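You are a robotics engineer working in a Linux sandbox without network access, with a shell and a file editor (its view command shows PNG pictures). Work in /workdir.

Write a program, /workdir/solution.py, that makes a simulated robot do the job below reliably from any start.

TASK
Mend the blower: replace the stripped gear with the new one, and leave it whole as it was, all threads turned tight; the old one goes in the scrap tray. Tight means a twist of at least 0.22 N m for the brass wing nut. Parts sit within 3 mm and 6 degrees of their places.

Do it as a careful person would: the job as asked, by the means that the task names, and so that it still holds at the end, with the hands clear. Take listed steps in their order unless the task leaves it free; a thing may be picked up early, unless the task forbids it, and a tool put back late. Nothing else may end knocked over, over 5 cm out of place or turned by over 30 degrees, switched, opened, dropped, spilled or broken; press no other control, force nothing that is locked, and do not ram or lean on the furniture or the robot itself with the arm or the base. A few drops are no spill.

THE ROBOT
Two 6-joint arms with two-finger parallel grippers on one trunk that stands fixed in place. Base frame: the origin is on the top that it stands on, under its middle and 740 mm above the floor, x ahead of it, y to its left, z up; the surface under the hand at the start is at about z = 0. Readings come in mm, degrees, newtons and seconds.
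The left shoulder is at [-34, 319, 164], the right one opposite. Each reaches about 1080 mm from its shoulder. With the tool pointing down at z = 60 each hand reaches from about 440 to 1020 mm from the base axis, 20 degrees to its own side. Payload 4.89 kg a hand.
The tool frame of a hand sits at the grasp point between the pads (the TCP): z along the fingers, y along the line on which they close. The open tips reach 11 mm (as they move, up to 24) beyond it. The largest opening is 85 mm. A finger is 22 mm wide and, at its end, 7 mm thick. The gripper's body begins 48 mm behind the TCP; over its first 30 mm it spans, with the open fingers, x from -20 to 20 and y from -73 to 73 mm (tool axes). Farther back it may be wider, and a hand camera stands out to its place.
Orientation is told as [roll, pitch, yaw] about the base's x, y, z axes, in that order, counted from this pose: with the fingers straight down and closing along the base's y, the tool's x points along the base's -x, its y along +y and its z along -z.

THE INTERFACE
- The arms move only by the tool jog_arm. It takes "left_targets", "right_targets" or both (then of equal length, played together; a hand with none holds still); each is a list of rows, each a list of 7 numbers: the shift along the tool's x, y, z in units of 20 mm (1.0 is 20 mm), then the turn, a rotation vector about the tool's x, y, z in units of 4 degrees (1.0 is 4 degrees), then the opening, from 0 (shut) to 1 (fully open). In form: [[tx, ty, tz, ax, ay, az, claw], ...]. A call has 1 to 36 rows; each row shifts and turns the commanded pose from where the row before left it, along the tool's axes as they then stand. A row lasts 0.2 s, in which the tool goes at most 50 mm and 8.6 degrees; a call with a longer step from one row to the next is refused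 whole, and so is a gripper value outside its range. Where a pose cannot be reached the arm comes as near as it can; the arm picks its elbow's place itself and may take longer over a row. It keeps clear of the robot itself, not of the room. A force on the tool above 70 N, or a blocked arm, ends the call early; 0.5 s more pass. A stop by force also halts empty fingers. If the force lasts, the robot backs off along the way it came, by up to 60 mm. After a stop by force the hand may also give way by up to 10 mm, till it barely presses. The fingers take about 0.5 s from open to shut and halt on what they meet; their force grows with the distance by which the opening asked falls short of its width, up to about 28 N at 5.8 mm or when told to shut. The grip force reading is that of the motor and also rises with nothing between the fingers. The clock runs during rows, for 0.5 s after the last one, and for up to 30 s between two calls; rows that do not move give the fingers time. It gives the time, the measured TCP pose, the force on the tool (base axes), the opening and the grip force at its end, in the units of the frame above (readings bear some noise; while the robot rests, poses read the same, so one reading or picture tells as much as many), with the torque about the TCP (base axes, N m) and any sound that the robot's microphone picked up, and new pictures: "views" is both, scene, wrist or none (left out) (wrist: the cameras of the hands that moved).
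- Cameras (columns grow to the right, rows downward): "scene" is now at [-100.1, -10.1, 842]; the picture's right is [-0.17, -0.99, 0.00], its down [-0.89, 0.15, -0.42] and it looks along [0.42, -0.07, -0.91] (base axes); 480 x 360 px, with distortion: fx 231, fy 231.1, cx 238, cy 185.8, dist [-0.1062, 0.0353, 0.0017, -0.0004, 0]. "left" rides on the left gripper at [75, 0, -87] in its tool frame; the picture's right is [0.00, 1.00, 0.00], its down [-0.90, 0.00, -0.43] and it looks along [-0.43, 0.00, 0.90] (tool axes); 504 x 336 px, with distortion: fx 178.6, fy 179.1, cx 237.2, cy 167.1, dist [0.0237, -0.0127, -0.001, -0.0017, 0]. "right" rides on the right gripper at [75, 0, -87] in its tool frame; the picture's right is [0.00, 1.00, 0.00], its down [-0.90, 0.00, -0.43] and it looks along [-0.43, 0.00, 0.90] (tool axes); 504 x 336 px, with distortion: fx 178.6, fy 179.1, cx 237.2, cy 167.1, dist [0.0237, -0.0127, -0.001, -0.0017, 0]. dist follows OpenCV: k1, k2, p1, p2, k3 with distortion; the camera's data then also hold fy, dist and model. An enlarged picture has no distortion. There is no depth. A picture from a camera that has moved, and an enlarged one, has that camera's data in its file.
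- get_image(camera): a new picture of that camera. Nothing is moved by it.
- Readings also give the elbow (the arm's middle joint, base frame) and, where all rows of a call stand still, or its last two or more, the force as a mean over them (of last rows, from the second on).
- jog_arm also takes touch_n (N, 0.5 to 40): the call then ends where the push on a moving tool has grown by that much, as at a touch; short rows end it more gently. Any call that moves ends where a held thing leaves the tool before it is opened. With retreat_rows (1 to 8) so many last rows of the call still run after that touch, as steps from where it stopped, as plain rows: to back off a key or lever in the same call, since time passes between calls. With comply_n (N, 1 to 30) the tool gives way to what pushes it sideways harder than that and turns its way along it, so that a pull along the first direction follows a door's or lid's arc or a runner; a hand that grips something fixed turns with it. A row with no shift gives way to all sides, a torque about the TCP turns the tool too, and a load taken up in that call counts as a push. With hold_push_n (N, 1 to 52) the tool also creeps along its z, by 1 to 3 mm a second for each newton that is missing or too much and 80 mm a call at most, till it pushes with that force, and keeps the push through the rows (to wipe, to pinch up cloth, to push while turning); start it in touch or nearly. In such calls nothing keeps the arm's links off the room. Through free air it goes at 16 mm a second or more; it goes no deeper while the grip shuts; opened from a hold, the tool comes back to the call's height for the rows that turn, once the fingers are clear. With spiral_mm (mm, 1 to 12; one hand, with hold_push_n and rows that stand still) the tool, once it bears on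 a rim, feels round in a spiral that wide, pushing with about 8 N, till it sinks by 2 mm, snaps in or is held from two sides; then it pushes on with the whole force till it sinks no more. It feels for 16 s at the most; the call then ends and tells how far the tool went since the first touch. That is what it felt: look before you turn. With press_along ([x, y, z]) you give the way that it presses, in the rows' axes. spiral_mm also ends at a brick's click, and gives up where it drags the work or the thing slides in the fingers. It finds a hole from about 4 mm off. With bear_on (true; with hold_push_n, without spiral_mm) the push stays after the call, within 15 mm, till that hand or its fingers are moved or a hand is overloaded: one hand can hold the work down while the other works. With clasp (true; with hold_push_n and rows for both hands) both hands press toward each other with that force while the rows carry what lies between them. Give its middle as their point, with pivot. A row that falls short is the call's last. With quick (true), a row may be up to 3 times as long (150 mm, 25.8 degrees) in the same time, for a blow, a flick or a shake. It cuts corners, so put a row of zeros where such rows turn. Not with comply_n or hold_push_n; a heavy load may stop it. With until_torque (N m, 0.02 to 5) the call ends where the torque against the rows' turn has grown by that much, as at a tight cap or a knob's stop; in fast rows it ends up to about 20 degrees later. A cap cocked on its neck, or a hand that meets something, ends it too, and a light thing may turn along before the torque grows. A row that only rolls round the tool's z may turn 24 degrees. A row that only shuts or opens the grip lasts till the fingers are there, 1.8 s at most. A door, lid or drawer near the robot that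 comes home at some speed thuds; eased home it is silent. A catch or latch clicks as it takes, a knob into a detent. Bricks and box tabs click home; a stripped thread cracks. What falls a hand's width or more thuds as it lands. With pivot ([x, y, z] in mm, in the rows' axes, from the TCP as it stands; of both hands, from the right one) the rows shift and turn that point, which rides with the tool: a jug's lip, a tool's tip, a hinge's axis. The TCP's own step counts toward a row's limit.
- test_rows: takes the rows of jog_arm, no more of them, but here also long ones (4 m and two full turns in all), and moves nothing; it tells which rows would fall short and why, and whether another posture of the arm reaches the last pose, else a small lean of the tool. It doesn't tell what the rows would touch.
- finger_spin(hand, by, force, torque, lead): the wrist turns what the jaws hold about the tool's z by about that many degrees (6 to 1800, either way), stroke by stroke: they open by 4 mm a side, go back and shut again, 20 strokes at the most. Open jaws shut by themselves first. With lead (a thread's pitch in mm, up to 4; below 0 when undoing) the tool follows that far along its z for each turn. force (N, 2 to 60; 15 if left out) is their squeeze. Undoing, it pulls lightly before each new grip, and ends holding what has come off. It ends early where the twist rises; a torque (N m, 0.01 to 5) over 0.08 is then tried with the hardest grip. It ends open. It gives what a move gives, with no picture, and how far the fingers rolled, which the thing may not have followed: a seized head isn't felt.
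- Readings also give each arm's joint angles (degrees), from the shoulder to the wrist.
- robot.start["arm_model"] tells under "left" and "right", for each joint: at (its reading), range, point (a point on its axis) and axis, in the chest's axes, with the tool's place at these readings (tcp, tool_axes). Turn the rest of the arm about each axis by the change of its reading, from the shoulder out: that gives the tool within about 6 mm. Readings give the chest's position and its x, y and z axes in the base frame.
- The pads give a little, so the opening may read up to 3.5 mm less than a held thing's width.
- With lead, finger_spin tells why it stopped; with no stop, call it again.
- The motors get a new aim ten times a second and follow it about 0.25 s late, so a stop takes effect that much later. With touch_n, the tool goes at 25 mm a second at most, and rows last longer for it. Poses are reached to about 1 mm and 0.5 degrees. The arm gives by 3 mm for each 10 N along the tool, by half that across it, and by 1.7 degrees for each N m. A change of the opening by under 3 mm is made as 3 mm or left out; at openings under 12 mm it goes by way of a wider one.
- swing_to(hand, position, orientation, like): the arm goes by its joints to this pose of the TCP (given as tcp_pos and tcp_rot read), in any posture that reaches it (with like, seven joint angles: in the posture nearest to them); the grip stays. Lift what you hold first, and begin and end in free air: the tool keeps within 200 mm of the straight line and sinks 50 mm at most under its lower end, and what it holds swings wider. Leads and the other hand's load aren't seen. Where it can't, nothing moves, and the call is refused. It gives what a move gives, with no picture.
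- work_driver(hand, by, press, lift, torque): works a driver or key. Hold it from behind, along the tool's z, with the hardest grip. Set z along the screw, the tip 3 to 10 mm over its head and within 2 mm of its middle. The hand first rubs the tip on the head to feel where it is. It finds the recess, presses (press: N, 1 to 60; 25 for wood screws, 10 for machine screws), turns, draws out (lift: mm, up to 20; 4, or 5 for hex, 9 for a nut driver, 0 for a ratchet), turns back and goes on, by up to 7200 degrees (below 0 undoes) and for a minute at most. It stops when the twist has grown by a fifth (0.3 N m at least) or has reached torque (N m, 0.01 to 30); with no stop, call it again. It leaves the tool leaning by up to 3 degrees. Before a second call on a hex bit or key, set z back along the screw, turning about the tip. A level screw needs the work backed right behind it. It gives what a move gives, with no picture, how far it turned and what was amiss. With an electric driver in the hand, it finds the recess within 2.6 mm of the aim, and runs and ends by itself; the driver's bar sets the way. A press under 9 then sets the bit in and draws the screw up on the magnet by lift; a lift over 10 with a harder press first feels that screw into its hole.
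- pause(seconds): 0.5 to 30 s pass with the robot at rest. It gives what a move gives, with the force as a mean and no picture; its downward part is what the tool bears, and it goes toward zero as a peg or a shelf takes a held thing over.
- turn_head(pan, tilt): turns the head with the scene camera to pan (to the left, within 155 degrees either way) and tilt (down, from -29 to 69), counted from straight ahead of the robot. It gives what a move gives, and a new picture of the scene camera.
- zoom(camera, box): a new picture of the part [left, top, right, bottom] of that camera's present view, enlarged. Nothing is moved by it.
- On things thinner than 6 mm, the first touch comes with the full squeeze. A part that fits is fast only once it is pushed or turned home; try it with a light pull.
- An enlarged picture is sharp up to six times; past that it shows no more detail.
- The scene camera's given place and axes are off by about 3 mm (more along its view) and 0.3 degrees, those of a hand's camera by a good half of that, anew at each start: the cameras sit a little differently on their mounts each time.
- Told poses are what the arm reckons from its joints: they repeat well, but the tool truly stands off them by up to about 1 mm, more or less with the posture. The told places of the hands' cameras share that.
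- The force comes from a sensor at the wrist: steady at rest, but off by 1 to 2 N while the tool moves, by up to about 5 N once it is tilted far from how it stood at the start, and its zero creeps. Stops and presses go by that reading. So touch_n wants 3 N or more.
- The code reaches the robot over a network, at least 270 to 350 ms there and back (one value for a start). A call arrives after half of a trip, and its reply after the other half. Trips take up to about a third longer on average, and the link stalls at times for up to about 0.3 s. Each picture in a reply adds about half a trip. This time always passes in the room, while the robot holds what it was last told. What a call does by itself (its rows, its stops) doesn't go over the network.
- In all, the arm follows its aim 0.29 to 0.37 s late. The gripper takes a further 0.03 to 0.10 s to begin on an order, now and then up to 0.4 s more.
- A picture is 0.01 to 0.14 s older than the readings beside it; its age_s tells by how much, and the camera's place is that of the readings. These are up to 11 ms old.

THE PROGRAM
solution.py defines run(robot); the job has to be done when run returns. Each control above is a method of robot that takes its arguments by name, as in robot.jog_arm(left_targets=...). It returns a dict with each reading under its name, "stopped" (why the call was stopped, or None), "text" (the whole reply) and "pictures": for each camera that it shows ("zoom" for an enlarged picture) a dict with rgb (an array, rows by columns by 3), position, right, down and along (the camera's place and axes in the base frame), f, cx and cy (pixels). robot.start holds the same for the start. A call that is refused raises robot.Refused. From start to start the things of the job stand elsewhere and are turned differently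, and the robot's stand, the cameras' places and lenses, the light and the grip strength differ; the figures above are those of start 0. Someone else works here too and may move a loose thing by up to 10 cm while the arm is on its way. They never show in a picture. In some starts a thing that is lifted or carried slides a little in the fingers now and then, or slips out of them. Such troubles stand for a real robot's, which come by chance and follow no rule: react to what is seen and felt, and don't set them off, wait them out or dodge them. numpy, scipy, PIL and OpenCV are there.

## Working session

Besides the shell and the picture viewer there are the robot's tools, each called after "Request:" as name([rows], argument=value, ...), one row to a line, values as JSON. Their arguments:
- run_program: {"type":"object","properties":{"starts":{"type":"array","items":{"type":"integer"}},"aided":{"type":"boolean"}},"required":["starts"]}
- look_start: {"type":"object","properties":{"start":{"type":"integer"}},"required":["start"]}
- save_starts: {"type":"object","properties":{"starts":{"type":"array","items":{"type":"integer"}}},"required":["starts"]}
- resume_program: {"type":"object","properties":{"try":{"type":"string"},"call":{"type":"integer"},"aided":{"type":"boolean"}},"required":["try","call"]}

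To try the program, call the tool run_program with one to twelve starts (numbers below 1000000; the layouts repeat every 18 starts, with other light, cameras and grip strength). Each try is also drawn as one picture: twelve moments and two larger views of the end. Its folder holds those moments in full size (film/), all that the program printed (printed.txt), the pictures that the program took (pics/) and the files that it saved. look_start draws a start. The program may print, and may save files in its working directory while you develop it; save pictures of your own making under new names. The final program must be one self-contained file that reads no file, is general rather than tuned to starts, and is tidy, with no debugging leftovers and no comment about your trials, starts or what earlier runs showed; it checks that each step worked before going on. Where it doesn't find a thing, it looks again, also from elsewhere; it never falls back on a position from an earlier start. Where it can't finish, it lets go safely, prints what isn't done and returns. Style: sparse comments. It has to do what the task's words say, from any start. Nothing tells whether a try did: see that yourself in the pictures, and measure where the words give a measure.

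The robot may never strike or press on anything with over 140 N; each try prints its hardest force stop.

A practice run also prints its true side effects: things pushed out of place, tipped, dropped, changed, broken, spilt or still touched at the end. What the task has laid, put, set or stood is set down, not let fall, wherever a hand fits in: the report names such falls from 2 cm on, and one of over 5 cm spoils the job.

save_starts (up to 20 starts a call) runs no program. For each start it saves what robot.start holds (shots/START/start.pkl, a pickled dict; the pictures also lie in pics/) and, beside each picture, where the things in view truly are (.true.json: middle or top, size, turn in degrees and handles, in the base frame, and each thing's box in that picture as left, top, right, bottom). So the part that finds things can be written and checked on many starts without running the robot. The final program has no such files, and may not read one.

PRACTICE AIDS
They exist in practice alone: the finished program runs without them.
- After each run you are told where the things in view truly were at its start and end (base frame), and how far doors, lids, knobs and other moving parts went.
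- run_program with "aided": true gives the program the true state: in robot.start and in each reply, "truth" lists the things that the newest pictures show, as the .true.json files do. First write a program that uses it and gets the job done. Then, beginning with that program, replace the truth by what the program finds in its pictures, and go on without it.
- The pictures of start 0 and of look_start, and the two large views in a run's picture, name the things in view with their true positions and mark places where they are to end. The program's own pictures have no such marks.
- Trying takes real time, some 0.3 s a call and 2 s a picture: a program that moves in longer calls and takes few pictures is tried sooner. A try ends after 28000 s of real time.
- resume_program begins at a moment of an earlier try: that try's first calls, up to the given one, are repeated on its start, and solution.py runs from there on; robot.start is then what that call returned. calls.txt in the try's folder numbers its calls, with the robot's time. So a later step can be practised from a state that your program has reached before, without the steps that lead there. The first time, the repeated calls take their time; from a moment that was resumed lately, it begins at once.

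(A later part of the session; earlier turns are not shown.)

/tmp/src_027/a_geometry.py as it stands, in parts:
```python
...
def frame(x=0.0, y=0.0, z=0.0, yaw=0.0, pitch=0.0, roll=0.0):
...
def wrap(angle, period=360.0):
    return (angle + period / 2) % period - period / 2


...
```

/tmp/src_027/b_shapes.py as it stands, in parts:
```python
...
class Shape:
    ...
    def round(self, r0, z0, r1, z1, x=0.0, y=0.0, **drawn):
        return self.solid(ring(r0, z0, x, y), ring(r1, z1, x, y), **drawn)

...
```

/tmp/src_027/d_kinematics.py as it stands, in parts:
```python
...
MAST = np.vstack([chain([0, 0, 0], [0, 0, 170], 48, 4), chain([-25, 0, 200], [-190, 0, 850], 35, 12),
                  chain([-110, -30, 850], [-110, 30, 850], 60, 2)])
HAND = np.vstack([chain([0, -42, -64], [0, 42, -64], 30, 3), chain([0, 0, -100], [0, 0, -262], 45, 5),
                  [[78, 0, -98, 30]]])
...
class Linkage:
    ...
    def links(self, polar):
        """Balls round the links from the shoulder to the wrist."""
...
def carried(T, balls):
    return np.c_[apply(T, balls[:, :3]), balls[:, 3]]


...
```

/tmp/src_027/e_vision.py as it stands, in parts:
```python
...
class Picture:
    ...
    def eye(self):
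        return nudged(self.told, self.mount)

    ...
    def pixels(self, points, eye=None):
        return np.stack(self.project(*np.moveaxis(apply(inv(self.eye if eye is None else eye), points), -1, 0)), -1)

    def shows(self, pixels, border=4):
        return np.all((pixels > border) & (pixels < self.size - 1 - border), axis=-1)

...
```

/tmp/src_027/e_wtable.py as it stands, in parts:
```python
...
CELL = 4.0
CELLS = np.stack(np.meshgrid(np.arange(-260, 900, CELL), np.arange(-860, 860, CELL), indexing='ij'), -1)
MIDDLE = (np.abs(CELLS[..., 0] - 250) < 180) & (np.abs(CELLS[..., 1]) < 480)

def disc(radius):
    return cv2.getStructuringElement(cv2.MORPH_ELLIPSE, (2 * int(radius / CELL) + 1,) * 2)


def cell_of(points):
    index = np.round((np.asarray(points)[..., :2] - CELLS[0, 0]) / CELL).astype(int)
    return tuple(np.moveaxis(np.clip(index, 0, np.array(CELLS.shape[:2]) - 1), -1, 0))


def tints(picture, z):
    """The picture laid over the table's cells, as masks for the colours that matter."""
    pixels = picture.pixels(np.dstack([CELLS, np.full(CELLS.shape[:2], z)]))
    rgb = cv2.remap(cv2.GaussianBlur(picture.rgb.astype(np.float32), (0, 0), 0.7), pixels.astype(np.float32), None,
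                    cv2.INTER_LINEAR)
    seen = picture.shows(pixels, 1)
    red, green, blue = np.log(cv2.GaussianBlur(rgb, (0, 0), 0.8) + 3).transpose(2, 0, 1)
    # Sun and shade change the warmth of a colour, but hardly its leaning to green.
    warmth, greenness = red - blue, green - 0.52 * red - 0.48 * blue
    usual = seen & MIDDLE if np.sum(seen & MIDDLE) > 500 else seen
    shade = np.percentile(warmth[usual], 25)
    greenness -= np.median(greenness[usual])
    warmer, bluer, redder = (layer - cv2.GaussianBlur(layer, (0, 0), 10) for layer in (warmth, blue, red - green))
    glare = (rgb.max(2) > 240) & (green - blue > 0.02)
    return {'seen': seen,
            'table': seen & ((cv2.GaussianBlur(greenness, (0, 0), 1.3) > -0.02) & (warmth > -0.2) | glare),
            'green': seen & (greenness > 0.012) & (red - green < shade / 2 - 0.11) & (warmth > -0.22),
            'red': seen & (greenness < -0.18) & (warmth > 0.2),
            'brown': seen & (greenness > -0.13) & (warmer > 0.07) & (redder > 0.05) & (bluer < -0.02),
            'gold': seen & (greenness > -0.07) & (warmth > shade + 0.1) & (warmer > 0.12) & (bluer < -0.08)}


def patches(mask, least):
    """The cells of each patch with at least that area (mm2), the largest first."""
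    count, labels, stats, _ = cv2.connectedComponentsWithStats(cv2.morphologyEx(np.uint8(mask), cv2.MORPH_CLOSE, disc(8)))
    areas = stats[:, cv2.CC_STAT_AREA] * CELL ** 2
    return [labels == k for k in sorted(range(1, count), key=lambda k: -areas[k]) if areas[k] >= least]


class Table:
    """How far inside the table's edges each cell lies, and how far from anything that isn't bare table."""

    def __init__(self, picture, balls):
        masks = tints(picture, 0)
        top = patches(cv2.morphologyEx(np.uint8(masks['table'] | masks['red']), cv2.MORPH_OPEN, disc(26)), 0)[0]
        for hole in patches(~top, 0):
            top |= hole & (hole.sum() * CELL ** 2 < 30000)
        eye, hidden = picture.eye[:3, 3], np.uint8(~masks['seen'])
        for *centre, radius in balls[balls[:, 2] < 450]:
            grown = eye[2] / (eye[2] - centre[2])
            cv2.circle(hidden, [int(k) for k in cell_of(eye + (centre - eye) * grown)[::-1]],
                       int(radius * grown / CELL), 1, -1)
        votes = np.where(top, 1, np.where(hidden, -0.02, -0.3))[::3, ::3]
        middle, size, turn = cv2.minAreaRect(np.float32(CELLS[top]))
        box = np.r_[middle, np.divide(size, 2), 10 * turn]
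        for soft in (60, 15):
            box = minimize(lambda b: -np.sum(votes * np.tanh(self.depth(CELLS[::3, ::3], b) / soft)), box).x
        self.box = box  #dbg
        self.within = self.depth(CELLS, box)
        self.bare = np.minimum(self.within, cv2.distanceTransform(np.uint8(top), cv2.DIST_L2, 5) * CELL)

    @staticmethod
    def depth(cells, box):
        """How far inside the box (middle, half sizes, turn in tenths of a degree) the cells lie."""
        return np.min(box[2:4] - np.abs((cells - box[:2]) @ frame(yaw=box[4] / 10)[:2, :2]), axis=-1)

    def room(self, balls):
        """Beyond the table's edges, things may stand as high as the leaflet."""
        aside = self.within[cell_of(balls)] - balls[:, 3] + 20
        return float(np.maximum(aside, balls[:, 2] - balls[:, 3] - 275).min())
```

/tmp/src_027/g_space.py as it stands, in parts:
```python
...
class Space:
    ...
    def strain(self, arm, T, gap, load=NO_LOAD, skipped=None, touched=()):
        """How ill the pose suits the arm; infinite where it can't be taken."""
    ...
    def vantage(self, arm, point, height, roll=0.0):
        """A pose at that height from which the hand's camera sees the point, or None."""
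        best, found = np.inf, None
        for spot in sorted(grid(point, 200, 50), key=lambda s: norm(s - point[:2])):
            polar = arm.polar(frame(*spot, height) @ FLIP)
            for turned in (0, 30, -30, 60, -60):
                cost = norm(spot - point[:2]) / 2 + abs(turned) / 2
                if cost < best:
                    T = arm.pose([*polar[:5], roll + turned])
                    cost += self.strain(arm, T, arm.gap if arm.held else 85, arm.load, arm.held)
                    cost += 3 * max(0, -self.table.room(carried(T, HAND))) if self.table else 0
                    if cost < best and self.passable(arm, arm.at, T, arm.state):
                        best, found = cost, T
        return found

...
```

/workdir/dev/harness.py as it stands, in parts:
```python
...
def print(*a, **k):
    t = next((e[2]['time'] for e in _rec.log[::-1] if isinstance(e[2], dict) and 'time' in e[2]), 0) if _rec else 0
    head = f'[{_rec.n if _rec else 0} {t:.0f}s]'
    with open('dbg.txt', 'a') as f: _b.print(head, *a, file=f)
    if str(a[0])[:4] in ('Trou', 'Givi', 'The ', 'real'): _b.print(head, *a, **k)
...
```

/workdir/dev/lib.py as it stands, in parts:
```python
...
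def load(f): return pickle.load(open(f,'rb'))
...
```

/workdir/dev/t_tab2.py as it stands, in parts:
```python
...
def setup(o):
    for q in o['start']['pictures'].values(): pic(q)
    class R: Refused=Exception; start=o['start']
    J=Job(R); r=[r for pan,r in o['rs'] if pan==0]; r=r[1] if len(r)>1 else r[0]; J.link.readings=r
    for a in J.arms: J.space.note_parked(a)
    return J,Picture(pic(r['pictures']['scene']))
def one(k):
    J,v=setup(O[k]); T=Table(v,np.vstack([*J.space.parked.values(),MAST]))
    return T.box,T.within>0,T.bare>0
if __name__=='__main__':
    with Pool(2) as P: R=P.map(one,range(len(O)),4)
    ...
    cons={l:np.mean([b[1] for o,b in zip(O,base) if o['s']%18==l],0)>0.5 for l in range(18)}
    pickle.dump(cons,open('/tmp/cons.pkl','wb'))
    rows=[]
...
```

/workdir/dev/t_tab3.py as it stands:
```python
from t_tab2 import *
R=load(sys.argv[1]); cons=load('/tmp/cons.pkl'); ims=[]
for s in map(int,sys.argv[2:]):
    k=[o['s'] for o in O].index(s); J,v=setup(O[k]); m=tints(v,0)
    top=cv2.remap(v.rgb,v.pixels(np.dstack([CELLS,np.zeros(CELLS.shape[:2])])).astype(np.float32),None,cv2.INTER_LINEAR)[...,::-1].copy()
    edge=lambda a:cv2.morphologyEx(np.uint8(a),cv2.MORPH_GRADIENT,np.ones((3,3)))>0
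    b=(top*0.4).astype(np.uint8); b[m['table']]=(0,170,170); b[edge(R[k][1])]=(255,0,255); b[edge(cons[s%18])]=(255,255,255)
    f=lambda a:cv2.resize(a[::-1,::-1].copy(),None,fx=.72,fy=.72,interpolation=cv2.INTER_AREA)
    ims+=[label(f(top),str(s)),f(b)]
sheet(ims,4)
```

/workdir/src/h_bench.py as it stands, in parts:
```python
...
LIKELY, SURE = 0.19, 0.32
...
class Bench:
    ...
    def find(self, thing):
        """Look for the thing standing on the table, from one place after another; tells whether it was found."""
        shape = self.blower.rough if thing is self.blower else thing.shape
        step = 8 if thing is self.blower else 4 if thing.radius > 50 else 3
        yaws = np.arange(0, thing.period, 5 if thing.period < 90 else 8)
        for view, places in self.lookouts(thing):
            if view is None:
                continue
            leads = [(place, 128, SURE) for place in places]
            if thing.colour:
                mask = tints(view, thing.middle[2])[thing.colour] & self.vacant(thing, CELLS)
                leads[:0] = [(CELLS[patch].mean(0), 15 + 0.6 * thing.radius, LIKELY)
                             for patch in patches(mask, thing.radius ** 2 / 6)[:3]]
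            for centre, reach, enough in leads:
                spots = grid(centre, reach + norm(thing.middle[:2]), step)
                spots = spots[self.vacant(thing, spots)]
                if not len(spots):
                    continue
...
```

```bash
cd /workdir; python - <<'E'
p='src/e_wtable.py'; s=open(p).read()
def rep(a,b):
    global s
    assert a in s,a
    s=s.replace(a,b)
rep("""MIDDLE = (np.abs""","""TABLE_SIZE = np.array([900.0, 1220.0])
MIDDLE = (np.abs""")
rep("""    glare = (rgb.max(2) > 240) & (green - blue > 0.02)
""","""    # Colours pale in bright light.
    sheen = cv2.GaussianBlur(greenness + np.maximum(rgb[..., 1] - 150, 0) / 3500, (0, 0), 1.3)
    glare = (rgb.max(2) > 240) & (green - blue > 0.02)
""")
rep("""((cv2.GaussianBlur(greenness, (0, 0), 1.3) > -0.02) & (warmth > -0.2) | glare)""","""((sheen > np.median(sheen[usual]) - 0.02) & (warmth > -0.2) | glare)""")
rep("""        middle, size, turn = cv2.minAreaRect(np.float32(CELLS[top]))
        box = np.r_[middle, np.divide(size, 2), 10 * turn]
        for soft in (60, 15):
            box = minimize(lambda b: -np.sum(votes * np.tanh(self.depth(CELLS[::3, ::3], b) / soft)), box).x
        self.box = box  #dbg
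        self.within = self.depth(CELLS, box)
""","""
        def misfit(place, soft):
            return -np.sum(votes * np.tanh(self.depth(CELLS[::3, ::3], place) / soft))

        rough = [minimize(misfit, np.r_[CELLS[top].mean(0), turn], 60) for turn in range(0, 1800, 300)]
        place = minimize(misfit, min(rough, key=lambda one: one.fun).x, 15).x
        self.box = place  #dbg
        self.within = self.depth(CELLS, place)
""")
rep("""    def depth(cells, box):
        \"\"\"How far inside the box (middle, half sizes, turn in tenths of a degree) the cells lie.\"\"\"
        return np.min(box[2:4] - np.abs((cells - box[:2]) @ frame(yaw=box[4] / 10)[:2, :2]), axis=-1)
""","""    def depth(cells, place):
        \"\"\"How far the cells lie inside a table at that place (its middle, and its turn in tenths of a degree).\"\"\"
        return np.min(TABLE_SIZE / 2 - np.abs((cells - place[:2]) @ frame(yaw=place[2] / 10)[:2, :2]), axis=-1)
""")
open(p,'w').write(s)
E
cd dev; time python t_tab2.py /tmp/tab_new.pkl; python - <<'E'
from lib import *
O=load('over.pkl'); R=load('/tmp/tab_new.pkl'); A=load('/tmp/tab_old.pkl')
for l in range(18):
    B=np.array([[*r[0][:2],wrap(r[0][2]/10,180)] for o,r in zip(O,R) if o['s']%18==l]); m=np.median(B,0)
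    S=np.median([np.sort(np.abs(r[0][2:4])) for o,r in zip(O,A) if o['s']%18==l],0)
    print(l,len(B),m.round(),np.abs(B-m).max(0).round(),S.round(),end=' | ' if l%2==0 else '\n')
E
```

```text
125 bad [(3, 323, 90, np.float64(0.5)), (34, 352, 104, np.float64(0.56)), (7, 353, 41, np.float64(0.4)), (188, 225, 147, np.float64(0.76)), (194, 275, 216, np.float64(0.69)), (198, 52, 36, np.float64(0.62)), (6, 265, 192, np.float64(0.71)), (9, 401, 174, np.float64(0.44)), (230, 303, 228, np.float64(0.71)), (262, 287, 184, np.float64(0.65)), (266, 301, 234, np.float64(0.7)), (302, 304, 229, np.float64(0.72)), (271, 350, 392, np.float64(0.6)), (284, 311, 236, np.float64(0.67)), (286, 44, 56, np.float64(0.7)), (320, 306, 232, np.float64(0.7))]
[46.29 37.72  0.7 ]
0 7 [363. -45.  -1.] [ 9. 20.  1.] [460. 618.] | 1 7 [149.  11.  45.] [ 60. 101.  36.] [445. 606.]
2 7 [366.  49.  -1.] [9. 9. 1.] [452. 610.] | 3 7 [266. -38.  -0.] [164. 156.  89.] [452. 613.]
4 8 [365.  55.  -1.] [8. 8. 1.] [450. 608.] | 5 6 [315.   9.  -1.] [5. 2. 1.] [443. 605.]
6 7 [365.  56.  -1.] [18. 65. 31.] [448. 609.] | 7 8 [218. -94.  -0.] [332. 161.  90.] [451. 613.]
8 6 [317. 102.  -1.] [12. 93. 23.] [443. 609.] | 9 7 [319. -93.  -2.] [253. 204.  78.] [446. 610.]
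10 7 [215. -96.  -0.] [96. 63. 21.] [449. 614.] | 11 9 [218. -66.  45.] [19. 14.  0.] [444. 608.]
12 5 [314. -93.  -1.] [ 6. 13.  1.] [444. 606.] | 13 7 [318.  54.  -0.] [10. 10.  0.] [446. 611.]
14 7 [335.  84. -39.] [59. 72. 37.] [445. 603.] | 15 4 [365.  46.  -1.] [4. 3. 1.] [455. 608.]
16 8 [359. -38.  -2.] [167. 156.  84.] [445. 610.] | 17 8 [74. 82. 46.] [17.  7.  2.] [441. 610.]
real	1m28.553s
user	2m51.331s
sys	0m0.850s
```

```bash
cd /workdir/dev; python t_tab3.py /tmp/tab_new.pkl 3 7 9 230 302 271
```

```text
(no output)
```

View /tmp/m.png

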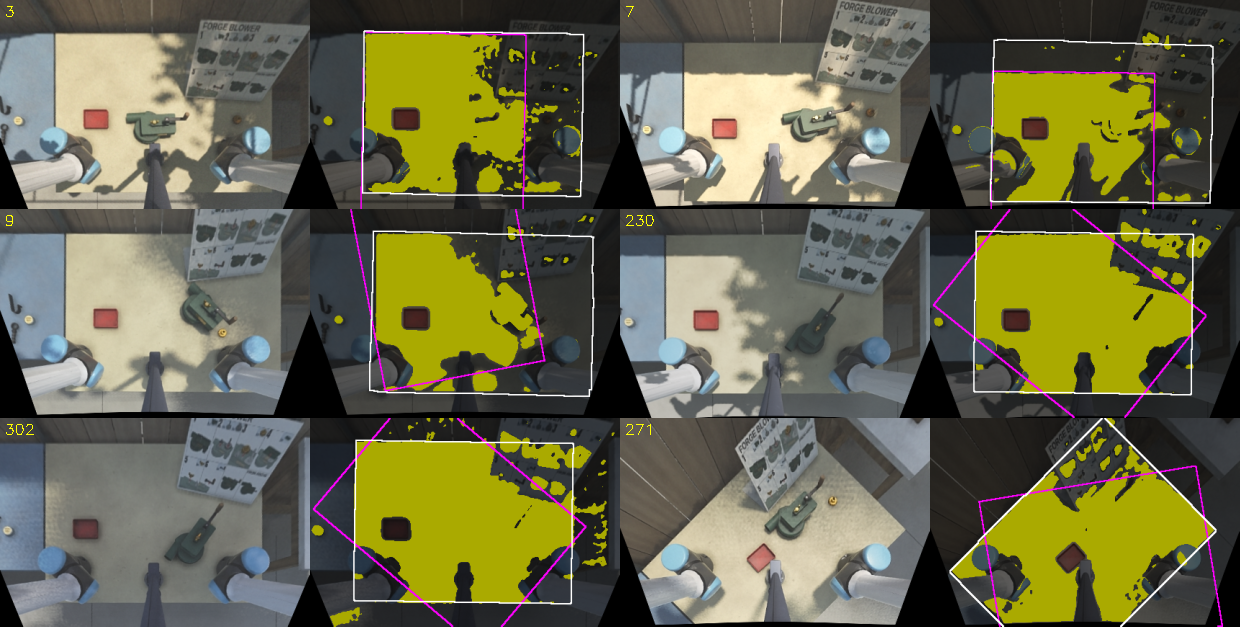

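```bash
cd /workdir/dev; cat > t_tab5.py <<'E'
from t_tab2 import *
import os
if not os.path.exists('/tmp/tops.pkl'):
    D=[]
    for o in O:
        J,v=setup(o); px=v.pixels(np.dstack([CELLS,np.zeros(CELLS.shape[:2])]))
        rgb=cv2.remap(cv2.GaussianBlur(v.rgb.astype(np.float32),(0,0),0.7),px.astype(np.float32),None,cv2.INTER_LINEAR)
        seen=v.shows(px,1); eye,hidden=v.eye[:3,3],np.uint8(~seen); balls=np.vstack([*J.space.parked.values(),MAST])
        for *c,r in balls[balls[:,2]<450]:
            g=eye[2]/(eye[2]-c[2]); cv2.circle(hidden,[int(k) for k in cell_of(eye+(c-eye)*g)[::-1]],int(r*g/CELL),1,-1)
        D.append((o['s'],rgb,seen,hidden>0))
    pickle.dump(D,open('/tmp/tops.pkl','wb'))
D=load('/tmp/tops.pkl'); cons=load('/tmp/cons.pkl')
def layers(rgb,seen):
    r,g,b=np.log(cv2.GaussianBlur(rgb,(0,0),0.8)+3).transpose(2,0,1); w,gr=r-b,g-.52*r-.48*b
    usual=seen&MIDDLE; gr=gr-np.median(gr[usual]); return r,g,b,w,gr,usual
def mask(rgb,seen,two):
    r,g,b,w,gr,usual=layers(rgb,seen); glare=(rgb.max(2)>240)&(g-b>0.02); red=(gr<-.18)&(w>.2)
    s=cv2.GaussianBlur(gr,(0,0),1.3)
    if two:
        sunny=g>np.percentile(g[usual],[8,92]).mean()
        s=s-np.where(sunny,np.median(s[usual&sunny]),np.median(s[usual&~sunny]))
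    return seen&((s>-0.02)&(w>-.2)|glare|red), np.where(glare|red,0,np.where(w>-.2,s,-1))
def topof(m):
    top=patches(cv2.morphologyEx(np.uint8(m),cv2.MORPH_OPEN,disc(26)),0)[0]
    for hole in patches(~top,0): top|=hole&(hole.sum()*CELL**2<30000)
    return top
AX=np.arange(-1000,1001,12.0); SQ=np.stack(np.meshgrid(AX,AX,indexing='ij'),-1)
def boxfit(votes,rim):
    best=(-1e9,)
    n=lambda g:tuple(int(k)|1 for k in ((TABLE_SIZE+g)/12)[::-1])
    for turn in range(0,180,3):
        P=SQ@frame(yaw=turn)[:2,:2].T+[280,0]; ij=np.float32((P-CELLS[0,0])/CELL)
        V=cv2.remap(votes,ij[...,1],ij[...,0],cv2.INTER_LINEAR)
        f=lambda g:cv2.boxFilter(V,-1,n(g),normalize=False,borderType=cv2.BORDER_CONSTANT)
        S=f(0)*(1+2*rim)-rim*(f(-120)+f(120)); k=np.unravel_index(S.argmax(),S.shape)
        if S[k]>best[0]: best=(S[k],np.r_[P[k],10*turn])
    return best[1]
def one(k):
    s,rgb,seen,hidden=D[k]; c=cons[s%18]; out={}
    for two in (0,1):
        m,soft=mask(rgb,seen,two); top=topof(m)
        for name,votes in (('hard',np.where(top,1,np.where(hidden,0,-1))),('soft',np.where(hidden,0,np.clip(soft/0.02+1,-1,1)))):
            for rim in (0,2):
                b=Table.depth(CELLS,boxfit(np.float32(votes),rim))>0
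                out[two,name,rim]=(cv2.distanceTransform(np.uint8(~b),cv2.DIST_L2,5)[c].max()*4,cv2.distanceTransform(np.uint8(~c),cv2.DIST_L2,5)[b].max()*4,top[c].mean(),top[~c].mean())
    return out
if __name__=='__main__':
    with Pool(2) as P: R=P.map(one,range(len(D)),4)
    for key in R[0]:
        a=np.array([r[key] for r in R]); print(key,a.mean(0),'least top',a[:,2].min().round(2),[(D[k][0],int(a[k,:2].max())) for k in np.flatnonzero(a[:,:2].max(1)>55)][:16])
E
time python t_tab5.py
```

```text
(0, 'hard', 0) [38.06 33.97  0.73  0.01] least top 0.5 [(10, 288), (3, 316), (7, 263), (203, 341), (204, 104), (242, 156), (259, 175), (270, 152), (277, 263), (295, 263), (298, 311), (329, 324)]
(0, 'hard', 2) [17.36 24.25  0.73  0.01] least top 0.5 [(204, 92), (242, 156), (270, 120)]
(0, 'soft', 0) [16.99 23.71  0.73  0.01] least top 0.5 [(27, 64), (298, 336)]
(0, 'soft', 2) [14.25 22.31  0.73  0.01] least top 0.5 [(27, 64)]
(1, 'hard', 0) [44.95 41.67  0.74  0.02] least top 0.59 [(10, 288), (11, 260), (7, 170), (188, 213), (203, 350), (6, 230), (241, 251), (258, 144), (259, 289), (260, 250), (262, 336), (274, 92), (276, 80), (294, 217), (295, 263), (298, 323)]
(1, 'hard', 2) [21.26 28.79  0.74  0.02] least top 0.59 [(258, 214), (274, 115), (276, 80), (294, 217), (329, 260)]
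(1, 'soft', 0) [20.67 27.58  0.74  0.02] least top 0.59 [(27, 76), (220, 80), (258, 124), (274, 68), (276, 64), (294, 223), (298, 336)]
(1, 'soft', 2) [18.4  26.48  0.74  0.02] least top 0.59 [(27, 64), (258, 216), (274, 68), (276, 64), (294, 235)]
real	0m52.213s
user	1m18.067s
sys	0m1.138s
```

```bash
cd /workdir; python - <<'E'
def edit(p,*pairs):
    s=open(p).read()
    for a,b in pairs:
        assert s.count(a)==1,a
        s=s.replace(a,b)
    open(p,'w').write(s)
s=open('src/e_wtable.py').read()
s=s[:s.index('class Table:')]+'''class Table:
    """How far inside the table's edges each cell lies, and how far from anything that isn't bare table."""

    def __init__(self, picture, balls):
        masks = tints(picture, 0)
        likeness = np.where(masks['red'], 1, masks['table'])
        top = patches(cv2.morphologyEx(np.uint8(likeness > 0), cv2.MORPH_OPEN, disc(26)), 0)[0]
        for hole in patches(~top, 0):
            top |= hole & (hole.sum() * CELL ** 2 < 30000)
        eye, votes = picture.eye[:3, 3], np.float32(likeness)
        for *centre, radius in balls[balls[:, 2] < 450]:
            grown = eye[2] / (eye[2] - centre[2])
            cv2.circle(votes, [int(k) for k in cell_of(eye + (centre - eye) * grown)[::-1]],
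                       int(radius * grown / CELL), 0, -1)
        _, middle, turn = max((self.placed(votes, turn) for turn in range(0, 180, 2)), key=lambda one: one[0])
        self.box = np.r_[middle, 10 * turn]  #dbg
        self.within = np.min(TABLE_SIZE / 2 - np.abs((CELLS - middle) @ frame(yaw=turn)[:2, :2]), axis=-1)
        self.bare = np.minimum(self.within, cv2.distanceTransform(np.uint8(top), cv2.DIST_L2, 5) * CELL)

    @staticmethod
    def placed(votes, turn):
        """The score and middle of the table so turned; the votes within it count, and their fall across its edges."""
        axis = np.arange(-1000, 1000, 3 * CELL)
        spots = np.stack(np.meshgrid(axis, axis, indexing='ij'), -1) @ frame(yaw=-turn)[:2, :2] + [280, 0]
        turned = cv2.remap(votes, np.float32((spots - CELLS[0, 0]) / CELL)[..., ::-1].copy(), None, cv2.INTER_LINEAR)
        inner, whole, outer = (cv2.boxFilter(turned, -1, [int(side / 3 / CELL) | 1 for side in TABLE_SIZE[::-1] + more],
                                             normalize=False, borderType=cv2.BORDER_CONSTANT) for more in (-120, 0, 120))
        scores = 5 * whole - 2 * (inner + outer)
        return scores.max(), spots.reshape(-1, 2)[scores.argmax()], turn

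    def aside(self, balls):
        """How much farther each ball may stand out over the table's edge."""
        return self.within[cell_of(balls)] - balls[:, 3] + 20

    def room(self, balls):
        """Beyond the table's edges, things may stand as high as the leaflet."""
        return float(np.maximum(self.aside(balls), balls[:, 2] - balls[:, 3] - 275).min())
'''
open('src/e_wtable.py','w').write(s)
edit('src/e_wtable.py',
("""    # Colours pale in bright light.
    sheen = cv2.GaussianBlur(greenness + np.maximum(rgb[..., 1] - 150, 0) / 3500, (0, 0), 1.3)
""","""    likeness = np.where(warmth > -0.2, np.clip(cv2.GaussianBlur(greenness, (0, 0), 1.3) / 0.02 + 1, -1, 1), -1)
"""),
("""    return {'seen': seen,
            'table': seen & ((sheen > np.median(sheen[usual]) - 0.02) & (warmth > -0.2) | glare),
""","""    return {'table': seen * np.where(glare, 1, likeness),
"""),
("""as masks for the colours that matter.\"\"\"""","""as masks for the parts' colours and votes (-1 to 1) for its own.\"\"\""""))
edit('src/g_space.py',
("""                    cost += self.strain(arm, T, arm.gap if arm.held else 85, arm.load, arm.held)
                    cost += 3 * max(0, -self.table.room(carried(T, HAND))) if self.table else 0
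""","""                    if self.table and self.table.aside(np.vstack([arm.links(polar)[-5:], carried(T, HAND)])).min() < 0:
                        continue
                    cost += self.strain(arm, T, arm.gap if arm.held else 85, arm.load, arm.held)
"""),
("""A pose at that height from which the hand's camera sees the point, or None.""","""A pose at that height over the table from which the hand's camera sees the point, or None."""))
edit('src/h_bench.py',
("""            leads = [(place, 128, SURE) for place in places]
""","""            # Shadows can make up an outline as plain as the tray's.
            leads = [(place, 128, SURE) for place in places if thing is not self.tray]
"""))
E
grep -n "'seen'" src/*.py; cd dev; python t_tab2.py /tmp/tab_new.pkl; cd ..; for f in runs/0{19,2?,3[1-46]}*/dbg.txt; do awk -v f=$(basename $(dirname $f)) '/Trouble.*not where/{t=1; o=f} t&&/\] (find|inspect) /{ o=o" "$3(($0 ~ /\] 128 ->/)?"*":"")":"$NF} t&&/choose|pinch/{print o; t=0}' $f; done | cut -c1-150
```

```text
125 bad [(27, 40, 52, np.float64(0.74)), (204, 48, 44, np.float64(0.83)), (329, 0, 30, np.float64(0.5))]
[15.79 23.89  0.73]
019_start2 inspect:0.12 inspect:0.29 inspect:0.16 inspect:0.34
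019_start2 inspect:0.12 inspect:0.28 inspect:0.14 inspect:0.05
019_start25 find:0.53
019_start25 find:0.76
020_start217 find:0.41
023_start235 find:0.62
023_start243 find:0.56
029_start261 inspect:0.34 inspect:0.07 inspect:0.21
031_start261 find:0.13 find*:0.38
031_start272 find:0.52
031_start278 find:0.51
033_start281 find:0.43
034_start318 find:0.53
036_start323 find:0.07 find:0.61
036_start329 find*:0.26 find*:0.08 find*:0.13 find*:0.2 find*:0.08 find*:0.27 find*:0.28 find*:0.18 find*:0.2 find*:0.14 find*:0.2 find*:0.36
```

```bash
cd /workdir; ls; ls src dev; wc -l src/*.py solution.py
```

```text
dev
pics
runs
shots
solution.py
src
start0
dev:
base.py
build.py
chk_survey.py
drops.py
ed.py
f.sh
fallen_crank.pkl
fallen_gear.pkl
fallen_nut.pkl
fit_gear.py
fit_open.py
fit_top.py
fuzz.py
fuzz_drop.py
h
harness.py
harvest.py
lay.pkl
lib.py
lint.py
maps.py
mk_over.py
mk_tables.py
mont.py
over.pkl
shapefit.py
state.py
t_307.py
t_busy.py
t_col.py
t_col2.py
t_end.py
t_find.py
t_fing.py
t_free.py
t_gold.py
t_held.py
t_held2.py
t_judge.py
t_kin.py
t_leaf.py
t_leaf2.py
t_leaf3.py
t_leaf4.py
t_open.py
t_open2.py
t_pinch.py
t_plan.py
t_red.py
t_survey.py
t_tab.py
t_tab2.py
t_tab3.py
t_tab4.py
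t_tab5.py
t_w.py
t_why.py
tables.pkl
teeth.py
tools.py
v.py
x_drop.py
x_slip.py
x_survey.py
x_survey2.py
x_survey3.py
x_tight.py
xopen.pkl
xtop.pkl

src:
a_geometry.py
b_shapes.py
c_parts.py
d_kinematics.py
e_vision.py
e_wtable.py
f_arm.py
g_space.py
h_bench.py
i_job.py
    79 src/a_geometry.py
   133 src/b_shapes.py
   201 src/c_parts.py
    85 src/d_kinematics.py
   211 src/e_vision.py
    85 src/e_wtable.py
   154 src/f_arm.py
   157 src/g_space.py
   389 src/h_bench.py
   600 src/i_job.py
  2059 solution.py
  4153 total
```

```bash
cd /workdir; cat src/a_geometry.py src/b_shapes.py src/c_parts.py
```

```text
"""Replace the stripped gear of the forge blower and put the blower together again."""
import functools
import itertools

import cv2
import numpy as np
from scipy.optimize import minimize
from scipy.spatial.distance import cdist
from scipy.spatial.transform import Rotation

# ---------------------------------------------------------------- frames (mm, degrees)

UP = np.array([0.0, 0.0, 1.0])
FLIP = np.diag([-1.0, 1.0, -1.0, 1.0])


def frame(x=0.0, y=0.0, z=0.0, yaw=0.0, pitch=0.0, roll=0.0):
    angles = np.radians([yaw, pitch, roll])
    (cy, cp, cr), (sy, sp, sr) = np.cos(angles), np.sin(angles)
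    return np.array([[cy * cp, cy * sp * sr - sy * cr, cy * sp * cr + sy * sr, x],
                     [sy * cp, sy * sp * sr + cy * cr, sy * sp * cr - cy * sr, y],
                     [-sp, cp * sr, cp * cr, z],
                     [0, 0, 0, 1]])


def inv(T):
    out = np.eye(4)
    out[:3, :3] = T[:3, :3].T
    out[:3, 3] = -T[:3, :3].T @ T[:3, 3]
    return out


def apply(T, points):
    return np.asarray(points, float) @ T[:3, :3].T + T[:3, 3]


def nudged(T, step):
    """T shifted (mm) and turned (rotation vector, degrees) in its own axes."""
    D = np.eye(4)
    D[:3, :3] = Rotation.from_rotvec(step[3:], degrees=True).as_matrix()
    D[:3, 3] = step[:3]
    return T @ D


def step_between(A, B):
    D = inv(A) @ B
    return np.r_[D[:3, 3], Rotation.from_matrix(D[:3, :3]).as_rotvec(degrees=True)]


def raised(T, dz):
    return frame(z=dz) @ T


def yaw_of(T):
    return float(np.degrees(np.arctan2(T[1, 0], T[0, 0])))


def tilt_of(T):
    return float(np.degrees(np.arccos(np.clip(T[2, 2], -1, 1))))


def wrap(angle, period=360.0):
    return (angle + period / 2) % period - period / 2


def norm(v):
    return float(np.linalg.norm(v))


def unit(v):
    return v / np.maximum(np.linalg.norm(v, axis=-1, keepdims=True), 1e-9)


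def attitudes(step, period, most_tilt):
    """Rotations about step degrees apart, for a shape that repeats round its z with that period."""
    return [frame(yaw=toward, pitch=tilt) @ frame(yaw=yaw - toward)
            for tilt in np.linspace(0, most_tilt, round(most_tilt / step) + 1)
            for toward in np.linspace(0, 360, max(1, round(360 * np.sin(np.radians(tilt)) / step)), endpoint=False)
            for yaw in np.linspace(0, period, max(2, round(period / step)), endpoint=False)]


# ---------------------------------------------------------------- shapes

def ring(r, z, x=0.0, y=0.0, n=24):
    a = np.arange(n) * 2 * np.pi / n
    return np.c_[x + r * np.cos(a), y + r * np.sin(a), np.full(n, float(z))]


def outline(x0, x1, y0, y1, z, r=0.0):
    """A rectangle with rounded corners."""
    points = []
    for k, (x, y) in enumerate([(x1 - r, y1 - r), (x0 + r, y1 - r), (x0 + r, y0 + r), (x1 - r, y0 + r)]):
        for a in np.radians(90 * k + (np.linspace(0, 90, 5) if r else np.zeros(1))):
            points.append([x + r * np.cos(a), y + r * np.sin(a), z])
    return np.array(points)


class Shape:
    """Convex solids and drawn lines, with the edges that a camera can see of them."""

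    def __init__(self):
        self.edges = np.zeros((0, 13))
        self.solids = []
        self.corners = np.zeros((0, 3))

    def _edges(self, a, b, n1, n2, crease):
        rows = np.c_[a, b, np.broadcast_to(n1, a.shape), np.broadcast_to(n2, a.shape), np.broadcast_to(crease, len(a))]
        self.edges = np.vstack([self.edges, rows])

    def solid(self, low, high, foot=True, top=True, sides=True):
        low, high = np.array(low, float), np.array(high, float)
        middle = (low.mean(0) + high.mean(0)) / 2
        low2, high2 = np.roll(low, -1, 0), np.roll(high, -1, 0)
        walls = unit(np.cross(low2 - low + high2 - high, high - low))
        walls *= np.sign(np.sum(walls * (low - middle), 1))[:, None]
        planes = [np.c_[walls, np.sum(walls * low, 1)]]
        for rim, rim2, drawn in ((low, low2, foot), (high, high2, top)):
            cap = unit(np.cross(rim, rim2).sum(0))
            cap *= np.sign(cap @ (rim[0] - middle))
            planes.append([[*cap, cap @ rim[0]]])
            if drawn is not None:
                self._edges(rim, rim2, walls, cap, drawn)
        if sides:
            before = np.roll(walls, 1, 0)
            self._edges(low, high, walls, before, np.sum(walls * before, 1) < 0.8)
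        self.solids.append(np.vstack(planes))
        self.corners = np.vstack([self.corners, low, high])
        return self

    def box(self, x0, x1, y0, y1, z0, z1, r=0.0, **drawn):
        return self.solid(outline(x0, x1, y0, y1, z0, r), outline(x0, x1, y0, y1, z1, r), **drawn)

    def round(self, r0, z0, r1, z1, x=0.0, y=0.0, **drawn):
        return self.solid(ring(r0, z0, x, y), ring(r1, z1, x, y), **drawn)

    def barrel(self, profile, x):
        """A smooth round body, from its radii and heights."""
        for k, (low, high) in enumerate(zip(profile, profile[1:])):
            self.round(*low, *high, x, foot=None if k else True, top=True if high is profile[-1] else None)
            if k:
                rim = ring(*low, x)
                self._edges(rim, np.roll(rim, -1, 0), self.solids[-2][:-2, :3], self.solids[-1][:-2, :3], False)
        return self

    def line(self, points, normal=UP, closed=True):
        points = np.array(points, float)
        ends = np.roll(points, -1, 0)
        n = len(points) - (not closed)
        self._edges(points[:n], ends[:n], np.array(normal, float), np.array(normal, float), True)
        self.corners = np.vstack([self.corners, points])
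        return self

    def add(self, other, T=np.eye(4), drawn=True):
        R = T[:3, :3]
        if drawn:
            e = other.edges
            self._edges(apply(T, e[:, :3]), apply(T, e[:, 3:6]), e[:, 6:9] @ R.T, e[:, 9:12] @ R.T, e[:, 12])
        for planes in other.solids:
            normals = planes[:, :3] @ R.T
            self.solids.append(np.c_[normals, planes[:, 3] + normals @ T[:3, 3]])
        self.corners = np.vstack([self.corners, apply(T, other.corners)])
        return self

    def hides(self, points, eye, grown=-0.25):
        hidden = np.zeros(len(points), bool)
        rays = eye - points
        for planes in self.solids:
            depth = planes[:, 3] + grown - points @ planes[:, :3].T
            slope = rays @ planes[:, :3].T
            t = depth / np.where(np.abs(slope) < 1e-9, 1e-9, slope)
            enter = np.where(slope <= -1e-9, t, 0).max(1)
            leave = np.where(slope > -1e-9, t, 1).min(1)
            hidden |= np.maximum(enter, 0) < np.minimum(leave, 1)
        return hidden

    def heights(self, spots):
        """How high the solids reach over those spots."""
        top = np.zeros(len(spots))
        for planes in self.solids:
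            under = planes[:, 2] < -1e-6
            upward = np.where(under, planes[:, 2], np.maximum(planes[:, 2], 1e-6))
            levels = (planes[:, 3] - spots @ planes[:, :2].T) / upward
            roof = levels[:, ~under].min(1)
            top = np.where(roof > levels[:, under].max(1), np.maximum(top, roof), top)
        return top

    def depth(self, points):
        """How deep the points reach into the solids or the table; below zero, they keep off by about that much."""
        depths = [(planes[:, 3] - points @ planes[:, :3].T).min(1).max() for planes in self.solids]
        return max([-points[:, 2].min(), *depths])

    def dots(self, apart):
        """Points along all edges."""
        return np.vstack([np.linspace(a, b, int(norm(b - a) / apart) + 1, endpoint=False)
                          for a, b in zip(self.edges[:, :3], self.edges[:, 3:6])])

    def seen_from(self, eye, count):
        """About so many points on the edges that are in sight, and their directions."""
        e = self.edges
        to_eye = unit(eye - (e[:, :3] + e[:, 3:6]) / 2)
        f1, f2 = np.sum(e[:, 6:9] * to_eye, 1), np.sum(e[:, 9:12] * to_eye, 1)
        keep = (f1 * f2 < 0) | ((e[:, 12] > 0) & (np.maximum(f1, f2) > 0.05))
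        a, d = e[keep, :3], e[keep, 3:6] - e[keep, :3]
        if not keep.any():
            return a, d
        length = np.linalg.norm(np.cross(d, to_eye[keep]), axis=1)
        run = np.r_[0, np.cumsum(length)]
        at = (np.arange(count) + 0.5) / count * run[-1]
        k = np.clip(np.searchsorted(run, at) - 1, 0, len(a) - 1)
        points = a[k] + d[k] * ((at - run[k]) / length[k])[:, None]
        shown = ~self.hides(points, eye)
        return points[shown], unit(d[k])[shown]


# ---------------------------------------------------------------- the things of the job
# The blower's frame stands on the table under the stud, with x toward the crank's shaft.

SHAFT, PINION, NUT_DOWN, GEARING = 57.5, -37.5, 102.0, 28 / 18


def toothed(count, disc, tip, z0, z1, half):
    shape = Shape().round(disc, z0, disc, z1, foot=False, sides=False)
    side = np.array([[disc - 0.3, half], [tip - 2.2, 0.85 * half], [tip, 0.45]])
    plan = np.vstack([side * [1, -1], side[::-1]])
    tooth = Shape().solid(np.c_[plan, np.full(6, z0)], np.c_[plan, np.full(6, z1 - 1.2)], foot=False)
    for k in range(count):
        shape.add(tooth, frame(yaw=360 / count * k))
    return shape


def gear_shape():
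    shape = toothed(18, 19.65, 24.73, 1, 12, 1.7).round(12.03, 12, 12.03, 25).line(ring(5.1, 25))
    return shape.line(ring(5.1, 1), -UP).line(ring(19.65, 1), -UP)


def cover_shape():
    shape = Shape().box(-66, 106, -48, 48, 0, 4, 9, foot=False).box(-16.9, 72.6, -12.9, 12.9, 4, 20, 6.7)
    return shape.line(ring(4.6, 20)).line(ring(7.5, 20, SHAFT))


def nut_shape():
    x, z = np.array([[7, 2.5], [17.2, 6.2], [19.95, 12.7], [19.95, 21.2], [13.9, 21.2], [7, 13.6]]).T
    wing = Shape().solid(np.c_[x, np.full(6, -2.3), z], np.c_[x, np.full(6, 2.3), z])
    hub = Shape().round(9.7, 0, 7.57, 12.4).line(ring(4.2, 12.4)).line(ring(4.2, 0), -UP)
    return hub.add(wing).add(wing, frame(yaw=180))


def crank_shape():
    shape = Shape().box(-9.9, 9.9, -9.9, 9.9, 0, 17.65, 3.9).line(outline(-5.1, 5.1, -5.1, 5.1, 17.65))
    return shape.box(9, 91.3, -6.8, 6.8, 7.4, 13.1).barrel([(9.3, 15), (11, 36), (10.9, 53), (8.1, 62)], 83.4)


def walls(x0, x1, y0, y1, z0, z1, thick):
    shape = Shape().box(x0, x0 + thick, y0 + 4, y1 - 4, z0, z1).box(x1 - thick, x1, y0 + 4, y1 - 4, z0, z1)
    return shape.box(x0 + 4, x1 - 4, y0, y0 + thick, z0, z1).box(x0 + 4, x1 - 4, y1 - thick, y1, z0, z1)


def tray_shape():
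    shape = Shape().add(walls(-63.5, 63.5, -48.5, 48.5, 0, 22.5, 3).box(-62, 62, -47, 47, 0, 3), drawn=False)
    return shape.line(outline(-65, 65, -50, 50, 23.2, 8)).line(outline(-64, 64, -49, 49, 1, 8))


def leaflet_shape():
    face = np.array([[0, -210, 1], [0, 210, 1], [134, 210, 265], [134, -210, 265]])
    stand = Shape().solid(outline(1, 195, -209, 209, 0), outline(135, 140, -209, 209, 264))
    return Shape().line(face, normal=(-0.89, 0, 0.45)).add(stand, drawn=False)


def housing_shape(covered):
    shape = Shape().box(SHAFT - 4.46, SHAFT + 4.46, -4.46, 4.46, 124.6, 139.5, foot=None, top=False)
    shape.line(outline(SHAFT - 3.15, SHAFT + 3.15, -3.15, 3.15, 140.7)).round(6.9, 75, 6.9, 124.6, SHAFT, foot=None)
    shape.round(4, 53, 4, 114.5, foot=None, top=False).line(ring(3.15, 116))
    if not covered:
        shape.add(walls(-65, 105, -47, 47, 52, 80, 3), drawn=False)
        shape.line(outline(-66.3, 106, -47.6, 47.6, 81.5, 9)).line(outline(-61.5, 101.5, -43.1, 43.1, 81.5, 5))
        shape.round(12.2, 66, 12.2, 75.2, SHAFT).line(ring(32.15, 66, SHAFT, n=36))
        shape.round(9.05, 66, 9.05, 79, PINION).line(ring(4.4, 79, PINION)).line(ring(12.15, 66, PINION))
    return shape


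def fan_shape():
    mouth = ring(23, 0)[:, [2, 0, 1]] + [-143, 64.4, 23.3]
    shape = Shape().round(71, 0, 71, 45, -33.6, -3.3, foot=False, top=False, sides=False)
    return shape.solid(mouth, mouth + [103, 0, 0], top=None)


def fingertip(gap):
    """How far the tips reach beyond the TCP."""
    return 11 + 57.15 * (np.sqrt(1 - ((gap / 2 - 5.2) / 57.15) ** 2) - 0.757)


def gripper_shape(gap):
    """What the gripper hides from its camera, in the tool's frame."""
    y, tip = gap / 2, fingertip(gap)
    finger = Shape().box(-11, 11, y, y + 7, tip - 38, tip)
    finger.solid(outline(-8, 8, y + 5, y + 14, tip - 15), outline(-14, 14, y + 2, y + 24, tip - 44))
    finger.solid(outline(-14, 14, y + 2, y + 30, tip - 42), outline(-20, 20, 5, 73, -70))
    return Shape().box(-38, 38, -42, 42, -140, -62).add(finger).add(finger, frame(yaw=180))


class Thing:
    """Something that stands on the table; boxes (x0, x1, y0, y1, z0, z1) enclose it."""

    def __init__(self, name, shape, boxes, colour=None, period=360):
        self.name, self.shape, self.colour, self.period = name, shape, colour, period
        self.boxes = np.array(boxes, float)
        self.corners = np.array([c for box in self.boxes for c in itertools.product(box[:2], box[2:4], box[4:])])
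        self.middle = (self.corners.min(0) + self.corners.max(0)) / 2
        self.radius = np.linalg.norm((self.corners - self.middle)[:, :2], axis=1).max()
        self.rest = np.eye(4)
        self.pose, self.lost, self.astray = None, False, False

    def distances(self, balls):
        local = apply(inv(self.pose), balls[:, :3])[:, None]
        outside = np.maximum(self.boxes[:, 0::2] - local, local - self.boxes[:, 1::2])
        return np.linalg.norm(np.maximum(outside, 0), axis=2).min(1) - balls[:, 3]

    def alike(self, pose):
        return [pose @ frame(yaw=yaw) for yaw in range(0, 360, self.period)]


class Part(Thing):
    """A part of the blower.

    seat, draw: where it is set on, and how far it slides on. grip, width, opening, turns: how it is held when upright.
    sites: where it may be pinched when astray; the first is the middle of its colour, give or take spread.
    rolls: the other ways in which it can lie on the table. tumbles: how it may lie on other things.
    clarity: the evidence that a good picture of it gives.
    """

    def __init__(self, *thing, seat, draw, grip, width, opening, turns, balls, sites, rolls, tumbles, clarity,
                 spread=14, rest=np.eye(4)):
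        super().__init__(*thing)
        self.seat, self.draw, self.clarity, self.rest = seat, draw, clarity, rest
        self.grip, self.width, self.opening, self.turns, self.balls = grip, width, opening, turns, balls
        self.sites, self.tumbles, self.spread, self.fell = np.array(sites, float), tumbles, spread, None
        rolled = [frame(roll=roll) for roll in rolls]
        self.lies = [rest, *(raised(T, -apply(T, self.shape.corners)[:, 2].min()) for T in rolled)]

    def fills(self, gap):
        """Whether the fingers' gap tells of a proper grip; the pads give a little."""
        return -3.8 < gap - self.width < 2.5

    def grasp(self, turn, lean=0.0):
        """The tool's pose in the part's frame."""
        tips = raised(frame(*self.grip, yaw=turn, pitch=lean), 11 * abs(np.sin(np.radians(lean))))
        return tips @ FLIP @ frame(z=-fingertip(self.width))


class Blower(Thing):
    """The housing, with the parts that are on it now and their poses in its frame."""

    def __init__(self, parts):
        super().__init__('blower', None, [[-105, 38, -75, 90, 0, 46], [-143, -40, 41, 88, 0, 47], [-4, 4, -4, 4, 0, 116],
                                          [-66, 106, -48, 48, 0, 83], [50, 65, -7, 7, 0, 141]], 'green')
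        self.parts, self.rough = parts, None
        self.update()

    def update(self):
        covered = any(part.name == 'cover' for part in self.parts)
        self.shape, self.rough = housing_shape(covered), fan_shape().add(housing_shape(covered))
        for part, local in self.parts.items():
            if not (covered and 'gear' in part.name):
                # The crank may stand turned, so it doesn't serve to measure the housing.
                self.shape.add(part.shape, local, drawn=part.name != 'crank')
                self.rough.add(part.shape, local)
            if self.pose is not None:
                part.pose = self.pose @ local
        inside = Shape().box(-64, 104, -46, 46, 40, 82 if covered else 53, 8)
        self.rough.add(inside.round(35, 53, 35, 65.5, SHAFT).round(15, 53, 15, 65.5, PINION), drawn=False)


def chain(a, b, radius, n):
    """Balls (x, y, z, r) in a row, standing for something long."""
    return np.c_[np.linspace(a, b, n), np.full(n, float(radius))]


def make_leaflet():
    return Thing('leaflet', leaflet_shape(), [[z / 2, 195, -210, 210, 0, z + 22] for z in range(0, 265, 22)])


def make_tray():
    sides = [[-65, -61, -50, 50, 0, 24], [61, 65, -50, 50, 0, 24], [-65, 65, -50, -46, 0, 24], [-65, 65, 46, 50, 0, 24]]
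    return Thing('scrap tray', tray_shape(), [[-65, 65, -50, 50, 0, 3], *sides], 'red', 180)


def make_gear(name, colour, clarity):
    return Part(name, gear_shape(), [[-23, 23, -23, 23, 0, 25]], colour, 20, seat=frame(z=54), draw=62,
                grip=(0, 0, 14), width=24, opening=42, turns=range(0, 360, 20),
                balls=np.c_[ring(14, 12, n=6), np.full(6, 12)],
                sites=[(0, 0, 7), (0, 0, 18)], rolls=(90, 132, 180), tumbles=attitudes(13, 20, 180), clarity=clarity)


def make_cover():
    return Part('cover', cover_shape(), [[-66, 106, -48, 48, 0, 4], [-17, 73, -13, 13, 4, 20]], 'green', 360,
                seat=frame(z=82), draw=59, grip=(45, 0, 6.5), width=26, opening=47, turns=(0, 180),
                balls=np.vstack([chain([-52, y, 8], [92, y, 8], 18, 6) for y in (-32, 32)]),
                sites=[(22, 0, 12), (22, 0, 20), (42, 0, 20), (2, 0, 20), (58, 0, 20)], rolls=(),
                tumbles=attitudes(9, 360, 45), clarity=0.65, spread=50)


def make_nut():
    return Part('wing nut', nut_shape(), [[-21, 21, -9, 9, 0, 21]], 'gold', 180, seat=frame(z=110), draw=6,
                grip=(0, 0, 4.5), width=41.6, opening=52, turns=(90, 270), balls=chain([-12, 0, 11], [12, 0, 11], 11, 2),
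                sites=[(0, 0, 8), (0, 0, 16)], rolls=(-105, 180), tumbles=attitudes(22, 180, 180), clarity=0.65)


def make_crank():
    return Part('crank', crank_shape(), [[-10, 92, -10, 10, 0, 18], [72, 95, -12, 12, 0, 62]], 'brown', 360,
                seat=frame(SHAFT, 0, 124.7), draw=16, grip=(0, 0, 2.5), width=19.9, opening=44, turns=(0, 180),
                balls=np.vstack([chain([0, 0, 11], [84, 0, 11], 12, 6), chain([84, 0, 30], [84, 0, 52], 13, 2)]),
                sites=[(83.4, 0, 38), (45, 0, 11), (0, 0, 9)], rolls=(90, -90), tumbles=attitudes(15, 360, 180),
                clarity=0.65, rest=frame(z=0.8, pitch=5.3))
```

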